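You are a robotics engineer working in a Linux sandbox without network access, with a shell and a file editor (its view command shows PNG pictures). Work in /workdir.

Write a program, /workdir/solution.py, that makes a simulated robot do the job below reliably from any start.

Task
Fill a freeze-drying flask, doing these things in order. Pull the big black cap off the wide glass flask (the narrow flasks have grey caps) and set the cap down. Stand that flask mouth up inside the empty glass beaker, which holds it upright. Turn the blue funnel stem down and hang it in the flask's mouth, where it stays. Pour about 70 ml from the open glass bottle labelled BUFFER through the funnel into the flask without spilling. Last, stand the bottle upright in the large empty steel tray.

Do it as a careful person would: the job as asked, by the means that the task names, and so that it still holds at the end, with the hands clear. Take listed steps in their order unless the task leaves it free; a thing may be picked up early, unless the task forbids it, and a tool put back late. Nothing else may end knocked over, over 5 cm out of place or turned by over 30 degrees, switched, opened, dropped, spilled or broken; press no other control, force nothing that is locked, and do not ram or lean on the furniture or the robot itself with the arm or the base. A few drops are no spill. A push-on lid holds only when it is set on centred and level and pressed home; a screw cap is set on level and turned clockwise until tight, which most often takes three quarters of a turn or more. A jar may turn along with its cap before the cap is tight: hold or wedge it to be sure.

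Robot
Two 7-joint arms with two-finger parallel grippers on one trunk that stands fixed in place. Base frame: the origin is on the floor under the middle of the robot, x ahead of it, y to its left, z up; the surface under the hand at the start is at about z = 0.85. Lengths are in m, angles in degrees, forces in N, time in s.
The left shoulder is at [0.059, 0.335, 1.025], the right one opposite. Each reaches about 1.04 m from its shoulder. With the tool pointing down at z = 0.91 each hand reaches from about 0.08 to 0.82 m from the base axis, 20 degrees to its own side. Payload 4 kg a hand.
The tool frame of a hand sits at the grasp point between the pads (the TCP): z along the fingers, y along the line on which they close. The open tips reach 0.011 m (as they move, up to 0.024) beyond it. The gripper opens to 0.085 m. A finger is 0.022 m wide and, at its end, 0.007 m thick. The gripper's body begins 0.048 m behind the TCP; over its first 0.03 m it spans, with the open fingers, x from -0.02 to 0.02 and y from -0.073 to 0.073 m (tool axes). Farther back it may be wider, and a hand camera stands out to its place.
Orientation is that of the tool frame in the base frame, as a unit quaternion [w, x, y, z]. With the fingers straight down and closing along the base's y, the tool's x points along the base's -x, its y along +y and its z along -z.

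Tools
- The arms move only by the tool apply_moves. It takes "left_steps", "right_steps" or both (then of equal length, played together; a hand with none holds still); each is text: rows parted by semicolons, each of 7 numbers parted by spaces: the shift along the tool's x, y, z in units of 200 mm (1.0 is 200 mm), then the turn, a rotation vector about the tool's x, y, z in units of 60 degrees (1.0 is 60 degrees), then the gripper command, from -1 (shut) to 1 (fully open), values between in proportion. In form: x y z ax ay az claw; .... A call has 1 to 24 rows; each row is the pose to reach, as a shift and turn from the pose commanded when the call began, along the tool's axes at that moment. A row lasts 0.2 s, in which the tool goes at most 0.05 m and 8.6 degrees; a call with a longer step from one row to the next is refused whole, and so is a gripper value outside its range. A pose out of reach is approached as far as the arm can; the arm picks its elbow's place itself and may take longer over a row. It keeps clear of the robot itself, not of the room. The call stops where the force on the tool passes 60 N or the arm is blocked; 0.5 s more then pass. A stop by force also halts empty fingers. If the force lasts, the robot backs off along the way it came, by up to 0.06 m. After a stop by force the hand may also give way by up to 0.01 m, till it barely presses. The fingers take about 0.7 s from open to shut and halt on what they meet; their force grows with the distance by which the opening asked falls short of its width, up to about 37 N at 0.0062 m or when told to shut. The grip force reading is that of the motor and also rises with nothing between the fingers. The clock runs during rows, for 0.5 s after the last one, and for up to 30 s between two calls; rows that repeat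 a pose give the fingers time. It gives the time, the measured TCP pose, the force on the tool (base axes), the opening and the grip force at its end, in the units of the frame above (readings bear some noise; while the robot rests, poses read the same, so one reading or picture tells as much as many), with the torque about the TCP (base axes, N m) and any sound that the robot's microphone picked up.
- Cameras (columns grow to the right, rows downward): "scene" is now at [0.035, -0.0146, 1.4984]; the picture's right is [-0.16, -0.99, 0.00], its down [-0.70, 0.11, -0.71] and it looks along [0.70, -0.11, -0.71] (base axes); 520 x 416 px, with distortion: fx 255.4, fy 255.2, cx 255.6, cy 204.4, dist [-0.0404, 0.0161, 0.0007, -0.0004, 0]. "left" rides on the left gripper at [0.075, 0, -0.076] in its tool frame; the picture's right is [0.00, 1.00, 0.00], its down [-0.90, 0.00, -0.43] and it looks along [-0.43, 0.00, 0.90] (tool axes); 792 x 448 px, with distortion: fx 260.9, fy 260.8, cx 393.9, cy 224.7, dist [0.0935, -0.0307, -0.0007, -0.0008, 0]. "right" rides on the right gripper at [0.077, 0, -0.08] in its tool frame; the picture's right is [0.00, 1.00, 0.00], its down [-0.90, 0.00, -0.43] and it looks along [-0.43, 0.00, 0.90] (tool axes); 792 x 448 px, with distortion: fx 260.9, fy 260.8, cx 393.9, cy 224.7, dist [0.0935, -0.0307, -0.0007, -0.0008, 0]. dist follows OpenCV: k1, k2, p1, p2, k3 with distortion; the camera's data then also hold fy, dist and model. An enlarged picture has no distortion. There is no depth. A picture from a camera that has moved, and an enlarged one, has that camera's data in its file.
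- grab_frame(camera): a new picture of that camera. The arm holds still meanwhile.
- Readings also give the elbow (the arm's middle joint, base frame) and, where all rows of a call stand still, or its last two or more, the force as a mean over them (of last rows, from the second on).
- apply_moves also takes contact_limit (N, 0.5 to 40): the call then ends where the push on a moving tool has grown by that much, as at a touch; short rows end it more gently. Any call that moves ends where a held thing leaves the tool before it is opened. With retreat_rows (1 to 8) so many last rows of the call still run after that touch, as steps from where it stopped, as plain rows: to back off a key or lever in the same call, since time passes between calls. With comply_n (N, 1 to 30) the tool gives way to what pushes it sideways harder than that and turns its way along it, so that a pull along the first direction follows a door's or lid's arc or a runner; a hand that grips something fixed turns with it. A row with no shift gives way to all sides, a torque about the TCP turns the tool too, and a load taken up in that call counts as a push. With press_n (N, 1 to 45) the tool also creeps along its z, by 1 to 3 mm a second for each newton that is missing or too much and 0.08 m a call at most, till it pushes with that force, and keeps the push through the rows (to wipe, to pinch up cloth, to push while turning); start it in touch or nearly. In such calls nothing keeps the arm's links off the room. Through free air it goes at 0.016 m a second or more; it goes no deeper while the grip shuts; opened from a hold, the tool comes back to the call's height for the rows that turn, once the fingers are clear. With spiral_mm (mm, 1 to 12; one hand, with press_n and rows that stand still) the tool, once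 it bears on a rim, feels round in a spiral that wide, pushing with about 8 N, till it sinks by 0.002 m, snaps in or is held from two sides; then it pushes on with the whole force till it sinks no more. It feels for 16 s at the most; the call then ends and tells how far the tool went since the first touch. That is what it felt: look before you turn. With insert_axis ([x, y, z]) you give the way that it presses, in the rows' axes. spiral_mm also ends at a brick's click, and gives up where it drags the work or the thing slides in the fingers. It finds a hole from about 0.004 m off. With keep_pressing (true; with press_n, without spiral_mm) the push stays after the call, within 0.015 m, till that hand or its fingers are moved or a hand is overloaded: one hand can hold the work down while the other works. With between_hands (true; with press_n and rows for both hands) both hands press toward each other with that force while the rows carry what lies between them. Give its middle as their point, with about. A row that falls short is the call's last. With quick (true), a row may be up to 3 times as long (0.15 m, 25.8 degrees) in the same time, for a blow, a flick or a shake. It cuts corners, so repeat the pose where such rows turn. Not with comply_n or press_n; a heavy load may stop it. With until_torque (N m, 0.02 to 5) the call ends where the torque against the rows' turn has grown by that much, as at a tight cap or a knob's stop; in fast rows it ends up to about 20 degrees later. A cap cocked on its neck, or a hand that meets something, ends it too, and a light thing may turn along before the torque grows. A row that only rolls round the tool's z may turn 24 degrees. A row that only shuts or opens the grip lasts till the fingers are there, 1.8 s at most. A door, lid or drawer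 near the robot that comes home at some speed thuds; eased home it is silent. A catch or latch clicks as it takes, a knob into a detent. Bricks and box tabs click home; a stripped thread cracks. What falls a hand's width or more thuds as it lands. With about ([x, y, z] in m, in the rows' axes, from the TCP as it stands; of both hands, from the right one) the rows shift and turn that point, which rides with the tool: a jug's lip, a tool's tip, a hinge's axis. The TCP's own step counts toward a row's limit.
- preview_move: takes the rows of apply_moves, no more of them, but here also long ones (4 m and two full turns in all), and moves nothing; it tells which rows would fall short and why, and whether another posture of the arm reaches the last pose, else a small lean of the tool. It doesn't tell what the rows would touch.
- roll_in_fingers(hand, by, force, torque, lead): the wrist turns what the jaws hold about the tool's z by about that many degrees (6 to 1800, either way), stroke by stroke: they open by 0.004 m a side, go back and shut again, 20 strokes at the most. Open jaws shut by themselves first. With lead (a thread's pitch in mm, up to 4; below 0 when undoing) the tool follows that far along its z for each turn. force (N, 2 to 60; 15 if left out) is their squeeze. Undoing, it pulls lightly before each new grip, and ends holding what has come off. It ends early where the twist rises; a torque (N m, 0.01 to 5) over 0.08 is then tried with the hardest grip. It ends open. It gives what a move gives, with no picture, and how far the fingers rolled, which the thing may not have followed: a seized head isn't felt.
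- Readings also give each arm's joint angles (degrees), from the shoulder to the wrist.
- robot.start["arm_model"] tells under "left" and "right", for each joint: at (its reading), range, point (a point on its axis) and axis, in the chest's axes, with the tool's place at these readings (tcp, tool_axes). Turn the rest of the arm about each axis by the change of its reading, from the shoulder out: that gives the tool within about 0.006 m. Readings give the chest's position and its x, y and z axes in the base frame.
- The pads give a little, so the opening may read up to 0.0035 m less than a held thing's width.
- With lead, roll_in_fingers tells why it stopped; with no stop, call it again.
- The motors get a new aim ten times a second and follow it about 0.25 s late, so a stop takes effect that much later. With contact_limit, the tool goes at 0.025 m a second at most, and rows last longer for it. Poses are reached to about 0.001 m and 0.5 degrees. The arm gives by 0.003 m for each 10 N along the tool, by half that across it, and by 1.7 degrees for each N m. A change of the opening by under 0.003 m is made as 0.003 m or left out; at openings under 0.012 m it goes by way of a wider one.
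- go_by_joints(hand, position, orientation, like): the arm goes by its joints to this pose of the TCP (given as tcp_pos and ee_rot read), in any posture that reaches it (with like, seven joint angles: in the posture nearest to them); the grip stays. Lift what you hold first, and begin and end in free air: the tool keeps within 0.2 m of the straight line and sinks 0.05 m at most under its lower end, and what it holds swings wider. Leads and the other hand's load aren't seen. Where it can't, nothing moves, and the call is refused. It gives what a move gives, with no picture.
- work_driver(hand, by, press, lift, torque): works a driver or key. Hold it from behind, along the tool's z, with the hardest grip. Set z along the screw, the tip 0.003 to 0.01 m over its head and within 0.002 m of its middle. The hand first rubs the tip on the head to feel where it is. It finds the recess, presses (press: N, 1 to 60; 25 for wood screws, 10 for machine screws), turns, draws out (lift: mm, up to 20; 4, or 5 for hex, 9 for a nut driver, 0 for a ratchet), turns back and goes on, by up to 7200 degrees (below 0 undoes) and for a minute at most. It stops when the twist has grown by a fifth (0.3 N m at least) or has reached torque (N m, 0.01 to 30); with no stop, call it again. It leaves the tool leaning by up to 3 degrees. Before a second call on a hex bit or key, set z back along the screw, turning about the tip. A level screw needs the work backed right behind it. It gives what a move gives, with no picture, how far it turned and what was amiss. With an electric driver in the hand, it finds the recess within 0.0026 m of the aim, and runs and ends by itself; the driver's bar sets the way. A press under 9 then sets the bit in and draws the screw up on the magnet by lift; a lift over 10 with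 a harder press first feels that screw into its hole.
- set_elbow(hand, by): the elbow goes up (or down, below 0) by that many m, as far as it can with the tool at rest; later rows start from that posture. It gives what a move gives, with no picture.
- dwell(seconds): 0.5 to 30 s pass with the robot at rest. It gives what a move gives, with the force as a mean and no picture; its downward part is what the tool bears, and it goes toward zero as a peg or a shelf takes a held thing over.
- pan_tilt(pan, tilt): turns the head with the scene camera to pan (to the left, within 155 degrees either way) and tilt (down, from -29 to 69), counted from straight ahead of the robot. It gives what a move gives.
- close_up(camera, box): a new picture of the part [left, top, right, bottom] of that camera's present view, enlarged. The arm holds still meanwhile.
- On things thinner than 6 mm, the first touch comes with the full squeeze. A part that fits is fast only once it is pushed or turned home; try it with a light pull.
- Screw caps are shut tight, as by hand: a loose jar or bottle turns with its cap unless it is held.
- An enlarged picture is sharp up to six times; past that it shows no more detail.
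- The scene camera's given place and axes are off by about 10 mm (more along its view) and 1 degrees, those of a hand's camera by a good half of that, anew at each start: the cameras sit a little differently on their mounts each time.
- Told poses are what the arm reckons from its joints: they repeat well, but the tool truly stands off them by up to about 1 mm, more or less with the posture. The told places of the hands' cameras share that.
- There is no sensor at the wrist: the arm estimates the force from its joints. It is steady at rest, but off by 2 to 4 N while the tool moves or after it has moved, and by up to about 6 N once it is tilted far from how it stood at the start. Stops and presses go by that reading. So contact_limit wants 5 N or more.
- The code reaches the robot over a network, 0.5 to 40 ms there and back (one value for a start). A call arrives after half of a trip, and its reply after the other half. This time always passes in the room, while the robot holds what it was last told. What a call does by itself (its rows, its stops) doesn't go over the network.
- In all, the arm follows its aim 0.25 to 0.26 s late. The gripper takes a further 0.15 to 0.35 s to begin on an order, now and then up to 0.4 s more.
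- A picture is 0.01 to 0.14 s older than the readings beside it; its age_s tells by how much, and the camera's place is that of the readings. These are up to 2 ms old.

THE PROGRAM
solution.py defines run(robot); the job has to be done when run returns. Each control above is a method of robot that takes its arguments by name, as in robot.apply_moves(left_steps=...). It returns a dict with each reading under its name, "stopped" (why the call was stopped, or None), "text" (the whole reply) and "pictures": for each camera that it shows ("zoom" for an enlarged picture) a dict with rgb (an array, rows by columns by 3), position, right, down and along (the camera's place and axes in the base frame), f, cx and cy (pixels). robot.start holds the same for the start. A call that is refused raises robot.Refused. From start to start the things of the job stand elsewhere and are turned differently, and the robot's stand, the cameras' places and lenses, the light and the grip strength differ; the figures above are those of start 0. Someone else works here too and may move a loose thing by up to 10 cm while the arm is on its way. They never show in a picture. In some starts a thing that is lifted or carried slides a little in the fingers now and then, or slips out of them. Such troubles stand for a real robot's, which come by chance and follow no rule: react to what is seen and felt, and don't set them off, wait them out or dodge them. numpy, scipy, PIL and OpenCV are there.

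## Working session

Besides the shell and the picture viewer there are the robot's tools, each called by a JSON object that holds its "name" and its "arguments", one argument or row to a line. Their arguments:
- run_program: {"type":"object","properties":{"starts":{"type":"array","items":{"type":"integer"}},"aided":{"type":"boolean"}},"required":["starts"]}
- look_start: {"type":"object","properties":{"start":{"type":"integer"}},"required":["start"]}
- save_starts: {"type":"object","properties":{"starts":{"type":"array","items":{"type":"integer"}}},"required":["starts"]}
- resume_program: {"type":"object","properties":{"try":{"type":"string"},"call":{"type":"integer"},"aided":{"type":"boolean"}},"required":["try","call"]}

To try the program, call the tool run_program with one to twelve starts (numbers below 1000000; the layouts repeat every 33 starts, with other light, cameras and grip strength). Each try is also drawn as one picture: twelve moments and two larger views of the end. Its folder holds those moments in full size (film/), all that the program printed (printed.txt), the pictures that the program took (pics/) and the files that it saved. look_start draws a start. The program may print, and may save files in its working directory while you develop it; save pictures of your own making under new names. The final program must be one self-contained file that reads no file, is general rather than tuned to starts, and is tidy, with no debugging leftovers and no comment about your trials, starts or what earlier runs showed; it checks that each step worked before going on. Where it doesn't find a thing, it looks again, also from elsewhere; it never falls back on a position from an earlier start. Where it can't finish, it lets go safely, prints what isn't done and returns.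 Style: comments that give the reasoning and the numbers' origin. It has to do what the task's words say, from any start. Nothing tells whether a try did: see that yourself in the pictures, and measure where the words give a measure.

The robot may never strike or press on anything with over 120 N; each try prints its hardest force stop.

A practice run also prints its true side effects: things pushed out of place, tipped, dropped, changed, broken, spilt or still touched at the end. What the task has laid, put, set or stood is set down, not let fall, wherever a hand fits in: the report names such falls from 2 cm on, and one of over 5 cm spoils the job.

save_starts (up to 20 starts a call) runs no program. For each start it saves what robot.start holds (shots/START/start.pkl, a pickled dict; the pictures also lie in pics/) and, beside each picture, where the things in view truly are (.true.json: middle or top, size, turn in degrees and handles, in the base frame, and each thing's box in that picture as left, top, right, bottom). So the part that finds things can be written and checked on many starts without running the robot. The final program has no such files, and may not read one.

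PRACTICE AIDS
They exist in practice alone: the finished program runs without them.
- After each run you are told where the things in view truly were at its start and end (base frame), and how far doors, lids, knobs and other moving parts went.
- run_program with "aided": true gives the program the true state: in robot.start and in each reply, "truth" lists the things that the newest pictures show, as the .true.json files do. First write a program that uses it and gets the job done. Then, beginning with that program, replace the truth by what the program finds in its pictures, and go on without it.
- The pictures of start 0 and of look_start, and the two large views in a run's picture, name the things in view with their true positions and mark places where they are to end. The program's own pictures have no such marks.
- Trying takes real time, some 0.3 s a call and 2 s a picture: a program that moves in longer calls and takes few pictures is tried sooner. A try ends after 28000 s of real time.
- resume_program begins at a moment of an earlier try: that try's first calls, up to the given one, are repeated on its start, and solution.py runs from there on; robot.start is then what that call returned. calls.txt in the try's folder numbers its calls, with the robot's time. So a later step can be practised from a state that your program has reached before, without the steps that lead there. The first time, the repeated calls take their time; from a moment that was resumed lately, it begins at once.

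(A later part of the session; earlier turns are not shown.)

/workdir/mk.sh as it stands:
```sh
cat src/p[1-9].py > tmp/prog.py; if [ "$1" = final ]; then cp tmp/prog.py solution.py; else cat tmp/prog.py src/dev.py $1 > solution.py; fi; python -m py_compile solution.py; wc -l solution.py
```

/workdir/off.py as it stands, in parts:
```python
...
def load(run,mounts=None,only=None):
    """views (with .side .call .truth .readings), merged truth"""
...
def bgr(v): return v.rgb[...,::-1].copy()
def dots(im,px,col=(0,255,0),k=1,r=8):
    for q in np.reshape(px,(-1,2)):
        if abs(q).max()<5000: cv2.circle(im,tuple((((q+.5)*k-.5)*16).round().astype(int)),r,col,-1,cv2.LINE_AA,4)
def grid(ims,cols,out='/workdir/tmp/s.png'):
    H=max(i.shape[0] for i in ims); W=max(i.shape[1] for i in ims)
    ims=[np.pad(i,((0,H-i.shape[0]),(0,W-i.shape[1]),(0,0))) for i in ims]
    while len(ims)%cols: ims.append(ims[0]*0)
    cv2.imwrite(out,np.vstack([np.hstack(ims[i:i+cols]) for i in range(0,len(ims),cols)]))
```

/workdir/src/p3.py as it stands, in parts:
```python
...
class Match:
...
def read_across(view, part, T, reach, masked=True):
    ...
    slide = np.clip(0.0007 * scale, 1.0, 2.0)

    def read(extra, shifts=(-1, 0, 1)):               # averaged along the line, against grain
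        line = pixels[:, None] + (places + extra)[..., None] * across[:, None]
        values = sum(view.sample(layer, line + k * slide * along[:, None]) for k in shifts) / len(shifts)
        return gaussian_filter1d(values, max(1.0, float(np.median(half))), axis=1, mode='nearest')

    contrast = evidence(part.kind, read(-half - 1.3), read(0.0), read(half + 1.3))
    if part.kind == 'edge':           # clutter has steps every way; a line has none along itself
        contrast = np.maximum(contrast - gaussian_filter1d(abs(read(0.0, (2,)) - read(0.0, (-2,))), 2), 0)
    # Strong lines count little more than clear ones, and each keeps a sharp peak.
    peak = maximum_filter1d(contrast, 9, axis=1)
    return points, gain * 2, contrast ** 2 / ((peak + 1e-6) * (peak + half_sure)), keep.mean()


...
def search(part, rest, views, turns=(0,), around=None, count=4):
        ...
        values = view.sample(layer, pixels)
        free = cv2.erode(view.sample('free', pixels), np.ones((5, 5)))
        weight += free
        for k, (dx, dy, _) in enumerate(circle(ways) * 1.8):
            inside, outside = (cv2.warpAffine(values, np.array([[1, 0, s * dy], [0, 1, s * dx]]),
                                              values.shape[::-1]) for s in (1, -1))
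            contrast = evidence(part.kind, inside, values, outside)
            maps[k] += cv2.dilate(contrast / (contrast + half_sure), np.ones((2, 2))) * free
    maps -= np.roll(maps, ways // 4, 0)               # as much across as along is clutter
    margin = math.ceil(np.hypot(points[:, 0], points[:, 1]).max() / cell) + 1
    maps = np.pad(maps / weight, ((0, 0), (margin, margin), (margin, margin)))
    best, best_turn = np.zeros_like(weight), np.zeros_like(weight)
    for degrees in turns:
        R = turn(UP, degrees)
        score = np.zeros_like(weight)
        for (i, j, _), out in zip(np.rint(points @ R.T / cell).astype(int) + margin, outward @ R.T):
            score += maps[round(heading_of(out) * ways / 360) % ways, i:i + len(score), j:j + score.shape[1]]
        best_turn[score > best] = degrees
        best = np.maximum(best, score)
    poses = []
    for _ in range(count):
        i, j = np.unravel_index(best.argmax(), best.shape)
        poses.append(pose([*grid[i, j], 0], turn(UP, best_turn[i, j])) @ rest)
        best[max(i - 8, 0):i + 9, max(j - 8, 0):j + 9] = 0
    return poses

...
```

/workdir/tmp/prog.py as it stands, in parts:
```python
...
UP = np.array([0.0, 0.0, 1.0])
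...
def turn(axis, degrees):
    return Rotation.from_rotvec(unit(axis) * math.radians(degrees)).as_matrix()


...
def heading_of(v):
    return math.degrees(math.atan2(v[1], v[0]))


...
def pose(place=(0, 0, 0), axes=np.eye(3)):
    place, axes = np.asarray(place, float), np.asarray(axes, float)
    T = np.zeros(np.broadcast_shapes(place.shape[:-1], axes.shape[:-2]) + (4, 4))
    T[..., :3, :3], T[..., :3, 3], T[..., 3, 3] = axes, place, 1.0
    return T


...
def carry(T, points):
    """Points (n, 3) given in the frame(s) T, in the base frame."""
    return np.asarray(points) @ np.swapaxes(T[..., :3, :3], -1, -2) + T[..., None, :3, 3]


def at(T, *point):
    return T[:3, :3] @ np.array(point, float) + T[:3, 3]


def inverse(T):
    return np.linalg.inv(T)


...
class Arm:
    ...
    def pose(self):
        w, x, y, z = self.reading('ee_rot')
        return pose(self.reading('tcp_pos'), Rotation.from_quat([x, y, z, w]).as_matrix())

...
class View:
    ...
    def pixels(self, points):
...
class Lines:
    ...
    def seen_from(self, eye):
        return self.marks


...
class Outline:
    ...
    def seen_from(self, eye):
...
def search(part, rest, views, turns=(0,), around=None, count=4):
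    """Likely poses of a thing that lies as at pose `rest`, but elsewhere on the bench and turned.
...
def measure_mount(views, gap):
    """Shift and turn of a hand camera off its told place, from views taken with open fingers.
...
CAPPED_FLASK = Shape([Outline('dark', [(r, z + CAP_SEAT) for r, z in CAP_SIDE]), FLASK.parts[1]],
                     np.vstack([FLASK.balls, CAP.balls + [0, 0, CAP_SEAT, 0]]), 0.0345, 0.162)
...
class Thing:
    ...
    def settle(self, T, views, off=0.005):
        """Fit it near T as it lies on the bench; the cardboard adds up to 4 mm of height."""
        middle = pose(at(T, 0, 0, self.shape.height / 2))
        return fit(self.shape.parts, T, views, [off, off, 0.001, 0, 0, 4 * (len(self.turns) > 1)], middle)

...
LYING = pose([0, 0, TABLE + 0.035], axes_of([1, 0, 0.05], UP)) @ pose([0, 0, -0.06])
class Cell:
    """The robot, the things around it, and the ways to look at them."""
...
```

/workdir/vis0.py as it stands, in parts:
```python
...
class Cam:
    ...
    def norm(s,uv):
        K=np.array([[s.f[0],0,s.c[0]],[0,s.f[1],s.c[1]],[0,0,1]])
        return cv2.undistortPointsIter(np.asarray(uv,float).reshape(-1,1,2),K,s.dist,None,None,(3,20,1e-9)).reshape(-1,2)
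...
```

```bash
cd /workdir && cat mock.py off.py t_find.py last.sh sheet.py
```

```text
"""kinematic stand-in for the robot, for planner tests"""
import sys,pickle,numpy as np
sys.path.insert(0,'/workdir/tmp')
import prog as P
from scipy.spatial.transform import Rotation
class Refused(Exception): pass
class Mock:
    Refused=Refused
    def __init__(s,n,verbose=False):
        s.start=pickle.load(open(f'/workdir/shots/{n}/start.pkl','rb')); s.j={h:np.array(s.start[h+'_joint angles']) for h in('left','right')}
        s.gap={'left':.085,'right':.085}; s.t=0; s.v=verbose; s.calls=0; s.width={'left':0,'right':0}
    def reply(s):
        r={'stopped':None,'time':s.t}; s.calls+=1
        for h in s.j:
            T=P.forward(h,s.j[h])[0]; x,y,z,w=Rotation.from_matrix(T[:3,:3]).as_quat()
            r.update({h+'_tcp_pos':T[:3,3],h+'_ee_rot':[w,x,y,z],h+'_joint angles':s.j[h],h+'_finger_gap':s.gap[h]})
        return r
    def go_by_joints(s,hand,position,orientation,like):
        s.t+=abs(s.j[hand]-like).max()/20+1; s.j[hand]=np.array(like)
        if s.v: print('   joints',hand,np.round(position,3),np.round(like).astype(int))
        return s.reply()
    def apply_moves(s,left_steps=None,right_steps=None,**kw):
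        for h,t in(('left',left_steps),('right',right_steps)):
            if t is None: continue
            T0=P.forward(h,s.j[h])[0]
            for row in t.split(';'):
                r=np.array(row.split(),float); T=T0@P.pose(r[:3]*.2,Rotation.from_rotvec(np.radians(r[3:6]*60)).as_matrix())
                s.j[h]=P.follow(h,s.j[h][None],T[None])[0][0]; s.t+=.2; s.gap[h]=max((r[6]+1)/2*.085,s.width[h] if r[6]<-.99 else 0)
        return s.reply()
    def grab_frame(s,camera): return {'pictures':s.start['pictures']}

import json,glob,time,traceback
def layout(n):
    T={}
    for f in glob.glob(f'/workdir/shots/{n}/pics/*.true.json'):
        for t in json.load(open(f))['things']:
            if 'centre' in t: T[t['name']]=t
    return T
def stub(job,rb,T,rng=None):
    def xy(n,d): 
        c=np.array(T[n]['centre'][:2]) if n in T else np.array(d)
        return c
    f=xy('wide glass flask',[.76,.07]); sh=f-[.76,.07]
    def survey():
        job.park(job.right)
        for arm in(job.left,job.right):
            n=len(list(job.tour(arm))); job.park(arm)
            if n<6: print('  tour',arm.side,n)
        job.flask.pose=P.pose([*f,0],P.turn(P.UP,-26))@P.LYING
        job.sheet.pose=P.pose([.572+sh[0],-.24+sh[1],.854],P.turn(P.UP,-4.4))
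        for t,n,d in((job.beaker,'lab beaker',(.45,.05)),(job.funnel,'funnel',(.45,.3)),(job.bottle,'lab bottle',(.5,-.45)),(job.tray,'steel instrument tray',(.4,-.25))):
            t.pose=P.pose([*xy(n,d),.85],P.turn(P.UP,T[n]['yaw'] if n in T else 0))
        job.furnish()
        if rng is not None:
            t=[job.flask,job.beaker,job.beaker,job.funnel,job.bottle,job.tray][rng.integers(6)]; p0=t.pose
            for k in range(100):
                t.pose=P.moved(p0,P.level(rng.uniform(0,360))*rng.uniform(.06,.1))
                if t.place[0]>.335+sh[0] and all(np.linalg.norm((o.place-t.place)[:2])>min(o.shape.radius,.08)+min(t.shape.radius,.08)+.02 for o in job.placed() if o is not t) and min(b.distance(t.place+P.UP*.02) for b in job.furniture+([job.clutter] if t is not job.flask else []))>t.shape.radius+.01: break
            else: t.pose=p0
            job.note_moved=(t.name,t.place.round(2))
    job.survey=survey; job.look=lambda *a,**k:None; job.confirm=lambda *a:True; job.gauge=lambda *a:True
    def see_flask(v): job.flask.pose=P.pose(job.beaker.place+P.UP*.004); return True
    job.see_flask=see_flask; job.see_funnel=lambda v:True
    g=P.Arm.grip
    for arm in(job.left,job.right):
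        def grip(thing,width,arm=arm): rb.width[arm.side]=width; return g(arm,thing,width)
        arm.grip=grip
    job.set_down=lambda arm,T:arm.slide(T)
    rb.dwell=lambda seconds:rb.reply()
    if hasattr(P,'Gauge'): pass
    if os.path.exists('/workdir/mock_extra.py'): exec(open('/workdir/mock_extra.py').read())
import os,io,contextlib
if __name__=='__main__':
    v='-v' in sys.argv; mv='-m' in sys.argv
    for n in [int(a) for a in sys.argv[1:] if a[0]!='-']:
        rb=Mock(n%33,v); job=P.Job(rb); stub(job,rb,layout(n%33),np.random.default_rng(n) if mv else None); t=time.time(); out='ok'
        for name in 'survey take_flask pull_cap put_cap pass_flask stand_flask take_funnel pass_funnel hang_funnel take_bottle pour put_bottle'.split():
            if v: print(name,round(time.time()-t,1))
            try:
                with contextlib.redirect_stdout(sys.stdout if v or name=='survey' else io.StringIO()): getattr(job,name)()
            except P.Trouble as e:
                out=f'{name}: {e} line {[f.lineno for f in traceback.extract_tb(e.__traceback__)]} beaker {job.beaker.place.round(2)} bottle {job.bottle.place.round(2)}'; break
        print(n,out,getattr(job,'note_moved',''),'t %.0f calls %d cpu %.0f'%(rb.t,rb.calls,time.time()-t),flush=True)
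"""offline access to logged runs"""
import sys,pickle,glob,numpy as np,cv2,math,os
sys.path.insert(0,'/workdir/tmp')
os.system('cat /workdir/src/p[1-9].py > /workdir/tmp/prog.py')
import prog as P
from prog import *
np.set_printoptions(precision=4,suppress=True,linewidth=200)
class R:
    Refused=Exception
    def __init__(s,start): s.start=start
    def grab_frame(s,camera): return {'pictures':{camera:s.pic}}
    def close_up(s,camera,box): return {'pictures':{'zoom':s.pic}}
def load(run,mounts=None,only=None):
    """views (with .side .call .truth .readings), merged truth"""
    L=pickle.load(open(f'/workdir/runs/{run}/log.pkl','rb')); rb=R(L[0]['reply']); cell=Cell(rb); V=[]; truth={}
    if mounts: cell.left.mount,cell.right.mount=mounts['left'],mounts['right']
    for i,e in enumerate(L):
        if 'left_tcp_pos' in e['reply']: cell.readings=e['reply']
        for t in e['reply'].get('truth') or []:
            if 'centre' in t: truth[t['name']]=t
        if e['call'] in('grab_frame','close_up') and (only is None or i+1 in only):
            pic=dict(list(e['pictures'].values())[0]); pic['rgb']=cv2.imdecode(pic['rgb'],1); rb.pic=pic
            arm=getattr(cell,e['kw']['camera']); v=cell.look(arm); v.side=arm.side; v.call=i+1; v.truth=dict(truth); v.readings=cell.readings; v.tool=arm.pose; v.gap=arm.gap; v.zoom=e['call']=='close_up'; V.append(v)
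    return V,truth
def bgr(v): return v.rgb[...,::-1].copy()
def dots(im,px,col=(0,255,0),k=1,r=8):
    for q in np.reshape(px,(-1,2)):
        if abs(q).max()<5000: cv2.circle(im,tuple((((q+.5)*k-.5)*16).round().astype(int)),r,col,-1,cv2.LINE_AA,4)
def grid(ims,cols,out='/workdir/tmp/s.png'):
    H=max(i.shape[0] for i in ims); W=max(i.shape[1] for i in ims)
    ims=[np.pad(i,((0,H-i.shape[0]),(0,W-i.shape[1]),(0,0))) for i in ims]
    while len(ims)%cols: ims.append(ims[0]*0)
    cv2.imwrite(out,np.vstack([np.hstack(ims[i:i+cols]) for i in range(0,len(ims),cols)]))
from off import *
import time
def tpose(t,h):
    return np.array(t['centre'])
for run in sys.argv[1:]:
    V,T=load(run); t0=time.time(); M={}
    for side in('left','right'):
        vs=[v for v in V if v.side==side][:6]; M[side]=measure_mount(vs,vs[0].gap)
    V=[v for v in V if v.side=='left'][:6]+[v for v in V if v.side=='right'][:6]
    print(run,np.round(M['left']*1000,1),np.round(M['right']*1000,1),'%.1fs'%(time.time()-t0))
    lying=pose([0,0,.885],axes_of([1,0,.045],UP))@pose([0,0,-.06])
    for nm,sh,rest,turns,spread in(('lab beaker',BEAKER,pose([0,0,.85]),(0,),[.004,.004,0,0,0,0]),('lab bottle',BOTTLE,pose([0,0,.85]),(0,),[.004,.004,0.001,0,0,0]),
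        ('funnel',FUNNEL,pose([0,0,.85]),(0,),[.005,.005,0,0,0,0]),('steel instrument tray',TRAY,pose([0,0,.85]),range(0,180,5),[.004,.004,0,0,0,3]),
        ('wide glass flask',CAPPED_FLASK,lying,range(0,360,10),[.005,.005,.001,0,0,5]),('sheet',SHEET,pose([0,0,.854]),range(-16,17,2),[.004,.004,0,0,0,2])):
        t0=time.time(); C=search(sh.parts[0],rest,V,turns); t1=time.time()
        ms=[fit(sh.parts,c,V,spread) for c in C]; ms.sort(key=lambda m:-m.scores.sum()); m=ms[0]
        c=at(m.pose,0,0,sh.height/2 if nm!='wide glass flask' else .0595)
        if nm in T:
            t=T[nm]; tc=np.array(t['centre'])
            if nm=='funnel': tc=tc-.01*level(t['yaw'])
            e=np.round((c-tc)*1000,1); 
            if 'tray' in nm: e=(e,round((heading_of(m.pose[:3,0])-t['yaw']+90)%180-90,1))
            if 'flask' in nm: e=(e,round(heading_of(m.pose[:3,2]),1))
        else: e=(c+np.array([.76,.07,0])-[*T['wide glass flask']['centre'][:2],0],round(heading_of(m.pose[:3,0]),1))
        print('   ',nm[-8:],e,m.scores.round(2),m.cover.round(1),'| next',[x.scores.round(2).tolist() for x in ms[1:] if np.linalg.norm((x.pose-m.pose)[:3,3])>.02][:2],'%.1f+%.1fs'%(t1-t0,time.time()-t1))
R=$(ls -d runs/* | tail -1); echo $R; cut -c1-${1:-250} $R/printed.txt; ls $R/pics | grep -v json | tr '\n' ' '
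import sys,cv2,numpy as np
# usage: sheet.py out cols width files...
out=sys.argv[1]; cols=int(sys.argv[2]); W=int(sys.argv[3]); fs=sys.argv[4:]
ims=[]
for f in fs:
    im=cv2.imread(f); s=W/im.shape[1]; im=cv2.resize(im,None,fx=s,fy=s,interpolation=cv2.INTER_AREA if s<1 else cv2.INTER_CUBIC)
    im=im[:,:W]; im=np.pad(im,((0,0),(0,W-im.shape[1]),(0,0)))
    cv2.putText(im,'/'.join(f.split('/')[-3::2]),(3,13),0,0.45,(0,255,255),1); ims.append(im)
rows=[]
for i in range(0,len(ims),cols):
    r=ims[i:i+cols]; H=max(a.shape[0] for a in r)
    r=[np.pad(a,((0,H-a.shape[0]),(0,0),(0,0))) for a in r]
    while len(r)<cols: r.append(np.zeros((H,W,3),np.uint8))
    rows.append(np.hstack(r))
cv2.imwrite(out,np.vstack(rows))
```

```bash
cd /workdir && sh mk.sh && (nohup python mock.py $(seq 0 32) > tmp/mock_all.txt 2>&1 &) ; sleep 1
```

```text
1540 solution.py
```

{"name": "run_program", "arguments": {
  "starts": [0],
  "aided": true
}}

```text
start 0: the program ran to its end; ended at 157 s after 61 calls; force stops 0; side effects: none; picture: runs/012_start0/film.png
truly, at the start (base frame, m): wide glass flask middle [0.76, 0.07, 0.885], turned -116.0 degrees; lab beaker middle [0.397, 0.073, 0.897], turned -139.0 degrees; funnel middle [0.383, 0.218, 0.912], turned -85.0 degrees; lab bottle middle [0.474, -0.416, 0.918], turned 4.0 degrees; steel instrument tray top [0.374, -0.105, 0.851], turned 92.0 degrees; steel instrument tray middle [0.374, -0.105, 0.861], turned 92.0 degrees; cap middle [0.63, -0.37, 0.863], turned -90.0 degrees
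truly, at the end (base frame, m): wide glass flask middle [0.76, 0.07, 0.885], turned -116.0 degrees; lab beaker middle [0.397, 0.073, 0.897], turned -139.0 degrees; funnel middle [0.383, 0.218, 0.912], turned -85.0 degrees; lab bottle middle [0.474, -0.416, 0.918], turned 4.0 degrees; steel instrument tray top [0.374, -0.105, 0.851], turned 92.0 degrees
truly, parts that move: valve knob turns from 0 (shut) to 180 (open) degrees: -0 at the start, -0 to -0 on the way, -0 at the end; freeze dryer door turns from 0 (shut) to 115 (open) degrees: 0 at the start, 0 to 0 on the way, 0 at the end; valve knob turns from 0 (shut) to 180 (open) degrees: -0 at the start, -0 to -0 on the way, -0 at the end; valve knob turns from 0 (shut) to 180 (open) degrees: 0 at the start, 0 to 0 on the way, 0 at the end
Traceback (most recent call last):
  File "solution.py", line 1537, in run
    try: _run(_Spy(robot))
         ~~~~^^^^^^^^^^^^^
  File "solution.py", line 1504, in run
    step()
    ~~~~^^
  File "solution.py", line 1110, in survey
    self.hunt(thing)
    ~~~~~~~~~^^^^^^^
  File "solution.py", line 1133, in hunt
    raise Trouble(f'the {thing.name} was not found')
<run_path>.Trouble: the wide flask was not found

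real 99 cpu 20 calls 61
```

```bash
cd /workdir && python t_find.py 012_start0; cat tmp/mock_all.txt; ls runs/012_start0/pics | grep -v json | head -30
```

```text
012_start0 [ -2.4  -0.1 -17.6   3.3  -0.9  -4.9] [ 9.3  0.2 -4.4  5.1  2.9 15.6] 6.9s
    b beaker [ 0.4 -1.5  0.5] [0.48 0.48] [5.8 6.5] | next [[0.19, 0.2], [0.12, 0.14]] 2.0+1.6s
    b bottle [ 0.4  0.6 -0.1] [0.81 0.39] [3.2 4.5] | next [[0.33, 0.1], [0.2, 0.11]] 1.9+1.3s
    funnel [-0.6 -0.9  0.5] [0.51] [5.1] | next [[0.18]] 1.9+3.1s
    ent tray (array([ 1.5, -0. ,  0. ]), 0.3) [0.7] [6.6] | next [[0.18], [0.14]] 2.1+0.9s
    ss flask (array([-487. , -488.5,    0. ]), 179.1) [0.24 0.03] [1.2 1.9] | next [[0.09, 0.08], [0.03, 0.07]] 2.3+2.1s
    sheet (array([ 0.5737, -0.2394,  0.856 ]), -4.2) [0.65] [9.8] | next [[0.47], [0.4]] 1.9+1.6s
0 ok  t 242 calls 132 cpu 9
1 ok  t 254 calls 135 cpu 10
2 ok  t 247 calls 138 cpu 10
3 ok  t 244 calls 135 cpu 13
4 ok  t 252 calls 137 cpu 9
5 ok  t 256 calls 139 cpu 10
6 ok  t 253 calls 137 cpu 12
7 ok  t 245 calls 135 cpu 11
8 ok  t 248 calls 135 cpu 15
9 ok  t 260 calls 136 cpu 11
10 ok  t 256 calls 139 cpu 11
11 ok  t 249 calls 135 cpu 11
12 ok  t 258 calls 139 cpu 10
13 ok  t 254 calls 133 cpu 13
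14 ok  t 256 calls 138 cpu 11
000_left.png
000_right.png
000_scene.png
004_left.png
006_left.png
009_left.png
011_left.png
014_left.png
018_left.png
024_right.png
026_right.png
029_right.png
033_right.png
037_right.png
039_right.png
044_left.png
046_left.png
049_left.png
051_left.png
054_left.png
058_left.png
064_right.png
066_right.png
069_right.png
072_right.png
076_right.png
078_right.png
```

```bash
cd /workdir && cat > t_dbg.py <<'E'
from off import *
run=sys.argv[1]
V,T=load(run); M={}
for side in('left','right'):
    vs=[v for v in V if v.side==side][:6]; M[side]=measure_mount(vs,vs[0].gap)
V=[v for v in V if v.side=='left'][:6]+[v for v in V if v.side=='right'][:6]
f=T['wide glass flask']['centre']
T0=pose([f[0],f[1],0],turn(UP,-26))@LYING
th=Thing('f',CAPPED_FLASK,LYING,tuple(range(0,360,10)))
m=th.settle(T0,V); print(m.scores,m.cover,at(m.pose,0,0,.06),m.pose[:3,2])
for c in search(CAPPED_FLASK.parts[0],LYING,V,th.turns,count=8): print(at(c,0,0,.06),heading_of(c[:3,2]))
ims=[]
for v in V:
    im=bgr(v); p=CAPPED_FLASK.parts[0].seen_from(at(inverse(m.pose),*v.eye))[0]; dots(im,v.pixels(carry(m.pose,p)),r=12); ims.append(cv2.resize(im,None,fx=.7,fy=.7,interpolation=cv2.INTER_AREA))
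grid(ims,3)
E
python t_dbg.py 012_start0
```

```text
[0.4768 0.2652] [ 8.3999 10.6004] [0.7603 0.0704 0.8858] [ 0.9049 -0.4226  0.0499]
[ 0.286 -0.416  0.885] 180.0
[ 0.992 -0.23   0.885] 0.0
[ 0.446 -0.632  0.885] -90.00000000000001
[ 0.428 -0.632  0.885] -90.00000000000001
[ 0.472 -0.632  0.885] -90.00000000000001
[ 0.608 -0.632  0.885] -90.00000000000001
[ 0.562 -0.632  0.885] -90.00000000000001
[ 0.524 -0.632  0.885] -90.00000000000001
```

View /workdir/tmp/s.png

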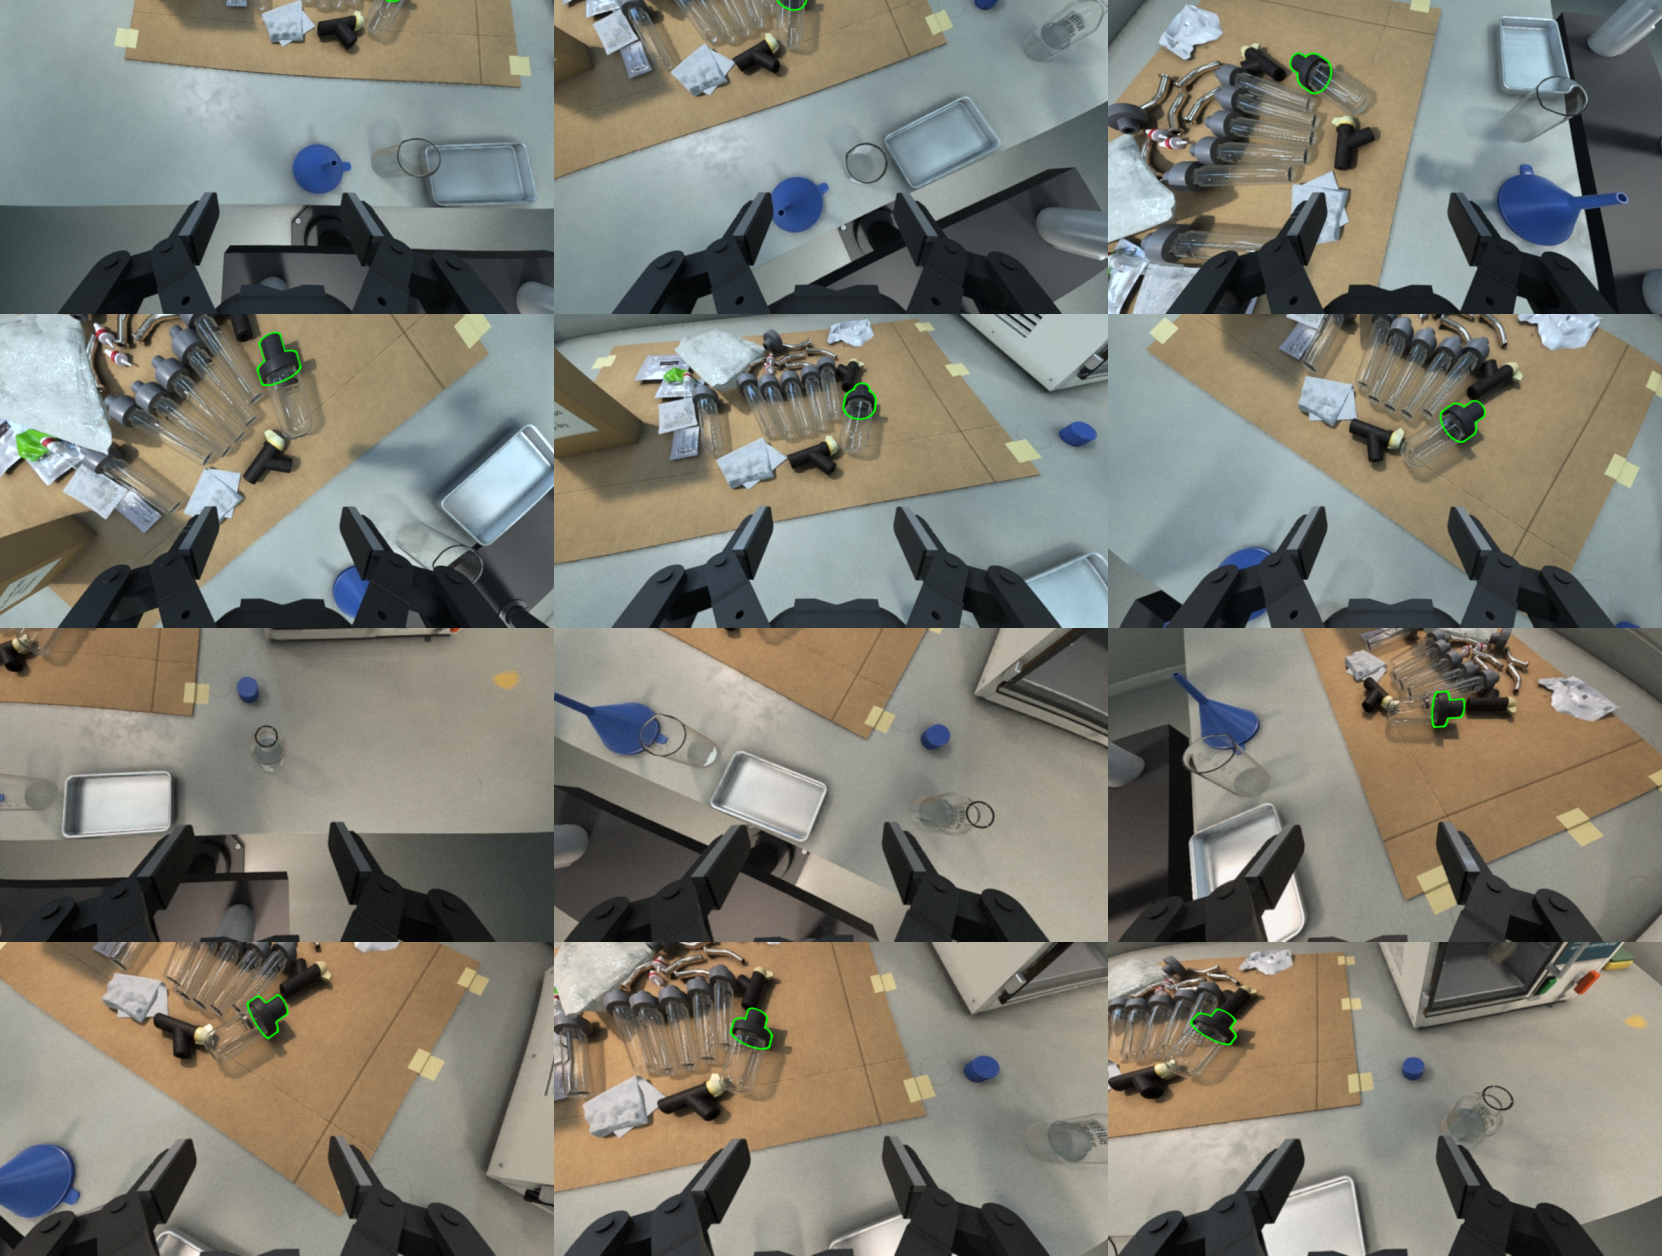

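```bash
cd /workdir && python - <<'E'
s=open('src/p3.py').read()
s=s.replace("""    maps -= np.roll(maps, ways // 4, 0)               # as much across as along is clutter
""","""    if part.kind == 'edge':
        maps -= np.roll(maps, ways // 4, 0)           # as much across as along is clutter
""")
open('src/p3.py','w').write(s)
E
python t_find.py 012_start0 011_start{1..5} | cut -c1-200
```

```text
012_start0 [ -2.4  -0.1 -17.6   3.3  -0.9  -4.9] [ 9.3  0.2 -4.4  5.1  2.9 15.6] 7.3s
    b beaker [ 0.4 -1.5  0.5] [0.48 0.48] [5.8 6.5] | next [[0.1, 0.37], [0.13, 0.16]] 1.5+1.6s
    b bottle [0.8 0.9 0. ] [0.81 0.4 ] [3.2 4.4] | next [[0.21, 0.19], [0.1, 0.12]] 1.2+2.2s
    funnel [-0.4 -1.5  0.5] [0.5] [5.1] | next [[0.18]] 1.8+2.1s
    ent tray (array([ 1.5, -0. ,  0. ]), 0.3) [0.7] [6.6] | next [[0.18], [0.14]] 1.6+0.7s
    ss flask (array([-0.2,  0.7,  1. ]), -25.4) [0.47 0.27] [ 8.4 10.6] | next [[0.23, 0.24], [0.23, 0.12]] 1.8+3.4s
    sheet (array([ 0.5741, -0.2393,  0.856 ]), -4.2) [0.64] [9.8] | next [[0.42], [0.42]] 1.5+1.4s
011_start1 [  3.2  -1.8  -5.6  -2.  -10.4  -3.8] [ -0.4   3.    4.2  -2.8   0.2 -11.3] 8.2s
    b beaker [-2.   1.5  0.5] [0.57 0.56] [6.8 7. ] | next [[0.12, 0.26], [0.1, 0.19]] 1.8+0.9s
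    b bottle [-0.8 -0.1 -0.5] [0.8  0.39] [5.4 8.6] | next [[0.19, 0.23], [0.1, 0.22]] 1.2+1.3s
    funnel [-1.1  1.2  0.5] [0.55] [4.2] | next [[0.19]] 1.2+2.5s
    ent tray (array([-1. ,  0.9,  0. ]), 0.2) [0.68] [5.] | next [[0.16], [0.15]] 1.7+0.8s
    ss flask (array([-0.4,  1.3, -1.3]), -25.9) [0.49 0.32] [6.8 9. ] | next [[0.23, 0.14], [0.25, 0.08]] 3.2+3.6s
    sheet (array([ 0.573 , -0.2394,  0.856 ]), -4.1) [0.55] [8.2] | next [[0.43], [0.41]] 1.3+1.1s
011_start2 [-4.5  2.   0.7  3.3  3.7  6.9] [ 1.2  3.8 -1.7 10.2 -0.1 14. ] 3.5s
    b beaker [-2.3  0.4  0.5] [0.66 0.47] [6.3 6.4] | next [[0.12, 0.28], [0.13, 0.23]] 1.3+2.6s
    b bottle [-0.   0.7 -0.2] [0.85 0.42] [2.  2.8] | next [[0.29, 0.07], [0.1, 0.18]] 1.6+1.4s
    funnel [-0.3  1.2  0.5] [0.56] [5.8] | next [[0.17]] 1.3+2.0s
    ent tray (array([0.7, 1.3, 0. ]), -0.2) [0.77] [4.6] | next [[0.18]] 1.6+1.2s
    ss flask (array([-0.6,  0.4,  0.5]), -25.5) [0.5  0.32] [ 8.  10.4] | next [[0.27, 0.23], [0.27, 0.22]] 2.1+3.8s
    sheet (array([ 0.5724, -0.2384,  0.856 ]), -4.4) [0.63] [8.] | next [[0.4], [0.4]] 2.1+1.4s
011_start3 [ 3.  -3.3 -0.4 -1.5  3.8 -4.3] [-1.3 -2.7 -8.1 -4.8  2.4 -1.5] 5.0s
    b beaker [ 1.3 -1.5  0.5] [0.66 0.53] [7.4 8.7] | next [[0.15, 0.3], [0.15, 0.27]] 1.1+1.9s
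    b bottle [ 0.9 -0.3  0.1] [0.87 0.47] [3.2 5.5] | next [[0.16, 0.22], [0.12, 0.24]] 1.3+1.4s
    funnel [ 0.7 -0.3  0.5] [0.58] [6.6] | next [[0.19]] 1.7+2.5s
    ent tray (array([1.9, 0.8, 0. ]), 0.2) [0.73] [4.8] | next [[0.2], [0.17]] 1.5+1.0s
    ss flask (array([0.5, 0.3, 0.9]), -25.2) [0.51 0.31] [7.1 9.1] | next [[0.3, 0.16], [0.27, 0.09]] 1.7+3.1s
    sheet (array([ 0.5737, -0.2393,  0.856 ]), -4.4) [0.65] [8.8] | next [[0.48], [0.42]] 1.7+0.8s
011_start4 [  0.2  -1.4  -8.2 -12.2   0.1   7.7] [ 3.1 -2.  -6.7 -4.9  2.9 -2.5] 3.3s
    b beaker [1.  0.7 0.5] [0.74 0.53] [4.8 5.8] | next [[0.14, 0.27], [0.15, 0.25]] 1.2+2.6s
    b bottle [-1.3  0.  -0.1] [0.85 0.43] [5.1 8.4] | next [[0.18, 0.23], [0.18, 0.2]] 1.8+2.8s
    funnel [-0.6  1.6  0.5] [0.57] [5.7] | next [[0.18]] 1.7+1.2s
    ent tray (array([-1.3,  1.3,  0. ]), -0.3) [0.73] [4.9] | next [[0.15], [0.13]] 1.5+0.8s
    ss flask (array([0.4, 1.9, 0.6]), -27.6) [0.51 0.27] [6.8 8.7] | next [[0.25, 0.24], [0.25, 0.23]] 1.8+2.8s
    sheet (array([ 0.572 , -0.2399,  0.856 ]), -4.3) [0.63] [9.4] | next [[0.42], [0.41]] 1.3+0.9s
011_start5 [  2.7  -0.4   5.7  -3.9   3.4 -11.1] [ 5.8  2.1 -6.4  0.9 -7.9 -3.9] 5.3s
    b beaker [ 0.2 -0.1  0.5] [0.61 0.54] [6.5 6.5] | next [[0.12, 0.3], [0.13, 0.25]] 1.8+1.6s
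    b bottle [ 0.9  0.3 -1.1] [0.71 0.37] [2.  3.8] | next [[0.13, 0.24], [0.13, 0.22]] 1.2+1.0s
    funnel [-1.   0.9  0.5] [0.55] [7.3] | next [[0.18]] 1.2+2.3s
    ent tray (array([0.3, 2. , 0. ]), 0.2) [0.71] [3.5] | next [[0.16], [0.14]] 1.4+0.5s
    ss flask (array([-1.3,  0.5,  0.4]), -25.3) [0.47 0.31] [6.9 8.9] | next [[0.29, 0.21], [0.24, 0.23]] 1.6+3.5s
    sheet (array([ 0.5722, -0.238 ,  0.856 ]), -4.3) [0.61] [8.5] | next [[0.43], [0.37]] 2.1+1.4s
```

```bash
cd /workdir && python - <<'E'
s=open('src/p3.py').read()
old=s[s.index("    for degrees in turns:\n        R = turn(UP, degrees)"):s.index("        best_turn[score > best] = degrees")]
new="""    sides = np.rint(np.arctan2(outward[:, 1], outward[:, 0]) * 2 / np.pi) % 4
    for degrees in turns:
        R = turn(UP, degrees)
        cells, facing = np.rint(points @ R.T / cell).astype(int) + margin, outward @ R.T
        score = np.ones_like(weight)
        for side in np.unique(sides):                 # a product: one strong edge alone is not the thing
            found = [maps[round(heading_of(out) * ways / 360) % ways, i:i + len(score), j:j + score.shape[1]]
                     for (i, j, _), out in zip(cells[sides == side], facing[sides == side])]
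            score *= np.maximum(sum(found) / len(found), 0) + 0.02
"""
s=s.replace(old,new)
open('src/p3.py','w').write(s)
E
cat > t_rank.py <<'E'
from off import *
import time
for run in sys.argv[1:]:
    V,T=load(run); M={}
    for side in('left','right'):
        vs=[v for v in V if v.side==side][:6]; M[side]=measure_mount(vs,vs[0].gap)
    V=[v for v in V if v.side=='left'][:6]+[v for v in V if v.side=='right'][:6]
    c=Cell(R({})); out=[]
    for th,nm in((c.beaker,'lab beaker'),(c.bottle,'lab bottle'),(c.funnel,'funnel'),(c.tray,'steel instrument tray'),(c.flask,'wide glass flask'),(c.sheet,'s')):
        tc=np.array(T[nm]['centre'][:2]) if nm!='s' else np.array(T['wide glass flask']['centre'][:2])-[.76-.572,.07+.24]
        r=[]
        for vs in (V,V[:6],V[6:]):
            C=search(th.shape.parts[0],th.rest,vs,th.turns,count=6)
            d=[np.linalg.norm(at(x,0,0,.06 if th is c.flask else 0)[:2]-tc) for x in C]
            r.append(next((i for i,x in enumerate(d) if x<.018),'-'))
        out.append(f'{nm[-6:]} {r}')
    print(run,' | '.join(out))
E
python t_rank.py 012_start0 011_start{1..5}; cat tmp/mock_all.txt | tail -19
```

```text
012_start0 beaker [0, 0, 0] | bottle [0, '-', 0] | funnel [0, 0, 0] | t tray [0, 0, 0] |  flask [0, 0, '-'] | s [0, 0, 0]
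011_start1 beaker [0, 0, 0] | bottle [0, 0, 0] | funnel [0, 0, 0] | t tray [0, 1, 0] |  flask [0, 5, 0] | s [0, 0, 0]
011_start2 beaker [0, 0, 0] | bottle [0, '-', 0] | funnel [0, 0, 0] | t tray [0, 0, 0] |  flask [0, 0, 0] | s [0, 0, 0]
011_start3 beaker [0, 0, 0] | bottle [0, '-', 0] | funnel [0, 0, 0] | t tray [0, 0, 0] |  flask [0, 0, '-'] | s [0, 0, 0]
011_start4 beaker [0, 0, 0] | bottle [0, 0, 0] | funnel [0, 0, 0] | t tray [0, 0, 0] |  flask [0, 0, '-'] | s [0, 0, 0]
011_start5 beaker [0, 0, 0] | bottle [0, '-', 0] | funnel [0, 0, 0] | t tray [0, 3, 0] |  flask [0, 0, '-'] | s [0, 0, 0]
14 ok  t 256 calls 138 cpu 11
15 ok  t 263 calls 139 cpu 12
16 ok  t 249 calls 134 cpu 12
17 ok  t 251 calls 137 cpu 12
18 ok  t 245 calls 134 cpu 11
19 ok  t 246 calls 132 cpu 14
20 ok  t 246 calls 134 cpu 12
21 ok  t 247 calls 138 cpu 12
22 ok  t 246 calls 134 cpu 14
23 ok  t 257 calls 139 cpu 14
24 ok  t 250 calls 136 cpu 13
25 ok  t 250 calls 137 cpu 13
26 ok  t 255 calls 137 cpu 11
27 ok  t 262 calls 138 cpu 15
28 ok  t 244 calls 134 cpu 14
29 ok  t 251 calls 135 cpu 12
30 ok  t 257 calls 138 cpu 11
31 ok  t 247 calls 132 cpu 9
32 ok  t 243 calls 133 cpu 9
```

```bash
cd /workdir && sh mk.sh
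```

```text
1545 solution.py
```

{"name": "run_program", "arguments": {
  "starts": [0],
  "aided": true
}}

```text
start 0: the program ran to its end; ended at 247 s after 133 calls; force stops 0; side effects: funnel is still touched; picture: runs/013_start0/film.png
truly, at the start (base frame, m): wide glass flask middle [0.76, 0.07, 0.885], turned -116.0 degrees; lab beaker middle [0.397, 0.073, 0.897], turned -139.0 degrees; funnel middle [0.383, 0.218, 0.912], turned -85.0 degrees; lab bottle middle [0.474, -0.416, 0.918], turned 4.0 degrees; steel instrument tray top [0.374, -0.105, 0.851], turned 92.0 degrees; steel instrument tray middle [0.374, -0.105, 0.861], turned 92.0 degrees; cap middle [0.63, -0.37, 0.863], turned -90.0 degrees
truly, at the end (base frame, m): wide glass flask middle [0.392, 0.076, 0.914], turned 155.0 degrees; lab beaker middle [0.394, 0.076, 0.897], turned -141.0 degrees; funnel middle [0.555, 0.089, 1.174], turned 19.0 degrees; lab bottle middle [0.474, -0.416, 0.918], turned 4.0 degrees; steel instrument tray top [0.374, -0.105, 0.851], turned 92.0 degrees; steel instrument tray middle [0.374, -0.105, 0.861], turned 92.0 degrees; black flask cap middle [0.643, -0.113, 0.881], turned 142.0 degrees; long-port rubber valve middle [0.713, 0.174, 0.869], turned -170.0 degrees; valve knob middle [0.734, 0.132, 0.869], turned to -0.0 degrees (shut 0.0, open 180.0); white tabbed stopper middle [0.718, 0.281, 0.865], turned 115.0 degrees; white tabbed stopper middle [0.738, 0.285, 0.863], turned 72.0 degrees; white tabbed stopper middle [0.706, 0.327, 0.863], turned 53.0 degrees; white tabbed stopper middle [0.734, 0.304, 0.863], turned -8.0 degrees; white tabbed stopper middle [0.726, 0.32, 0.863], turned -11.0 degrees; small zip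 bag middle [0.741, 0.299, 0.86]; white tabbed stopper middle [0.734, 0.337, 0.863], turned 75.0 degrees
truly, parts that move: valve knob turns from 0 (shut) to 180 (open) degrees: -0 at the start, -0 to -0 on the way, -0 at the end; freeze dryer door turns from 0 (shut) to 115 (open) degrees: 0 at the start, 0 to 0 on the way, 0 at the end; valve knob turns from 0 (shut) to 180 (open) degrees: -0 at the start, -0 to -0 on the way, -0 at the end; valve knob turns from 0 (shut) to 180 (open) degrees: 0 at the start, 0 to 0 on the way, 0 at the end
  heard 53 pop
pull pop True True
flask [0.467] [2.] [0.3931 0.0728 0.852 ]
Traceback (most recent call last):
  File "solution.py", line 1542, in run
    try: _run(_Spy(robot))
         ~~~~^^^^^^^^^^^^^
  File "solution.py", line 1509, in run
    step()
    ~~~~^^
  File "solution.py", line 1381, in pass_funnel
    self.meet(grasp, 0.043, funnel, 0.008)
    ~~~~~~~~~^^^^^^^^^^^^^^^^^^^^^^^^^^^^^
  File "solution.py", line 1235, in meet
    raise Trouble(f'the right hand could not take the {thing.name}')
<run_path>.Trouble: the right hand could not take the funnel

real 200 cpu 41 calls 133
```

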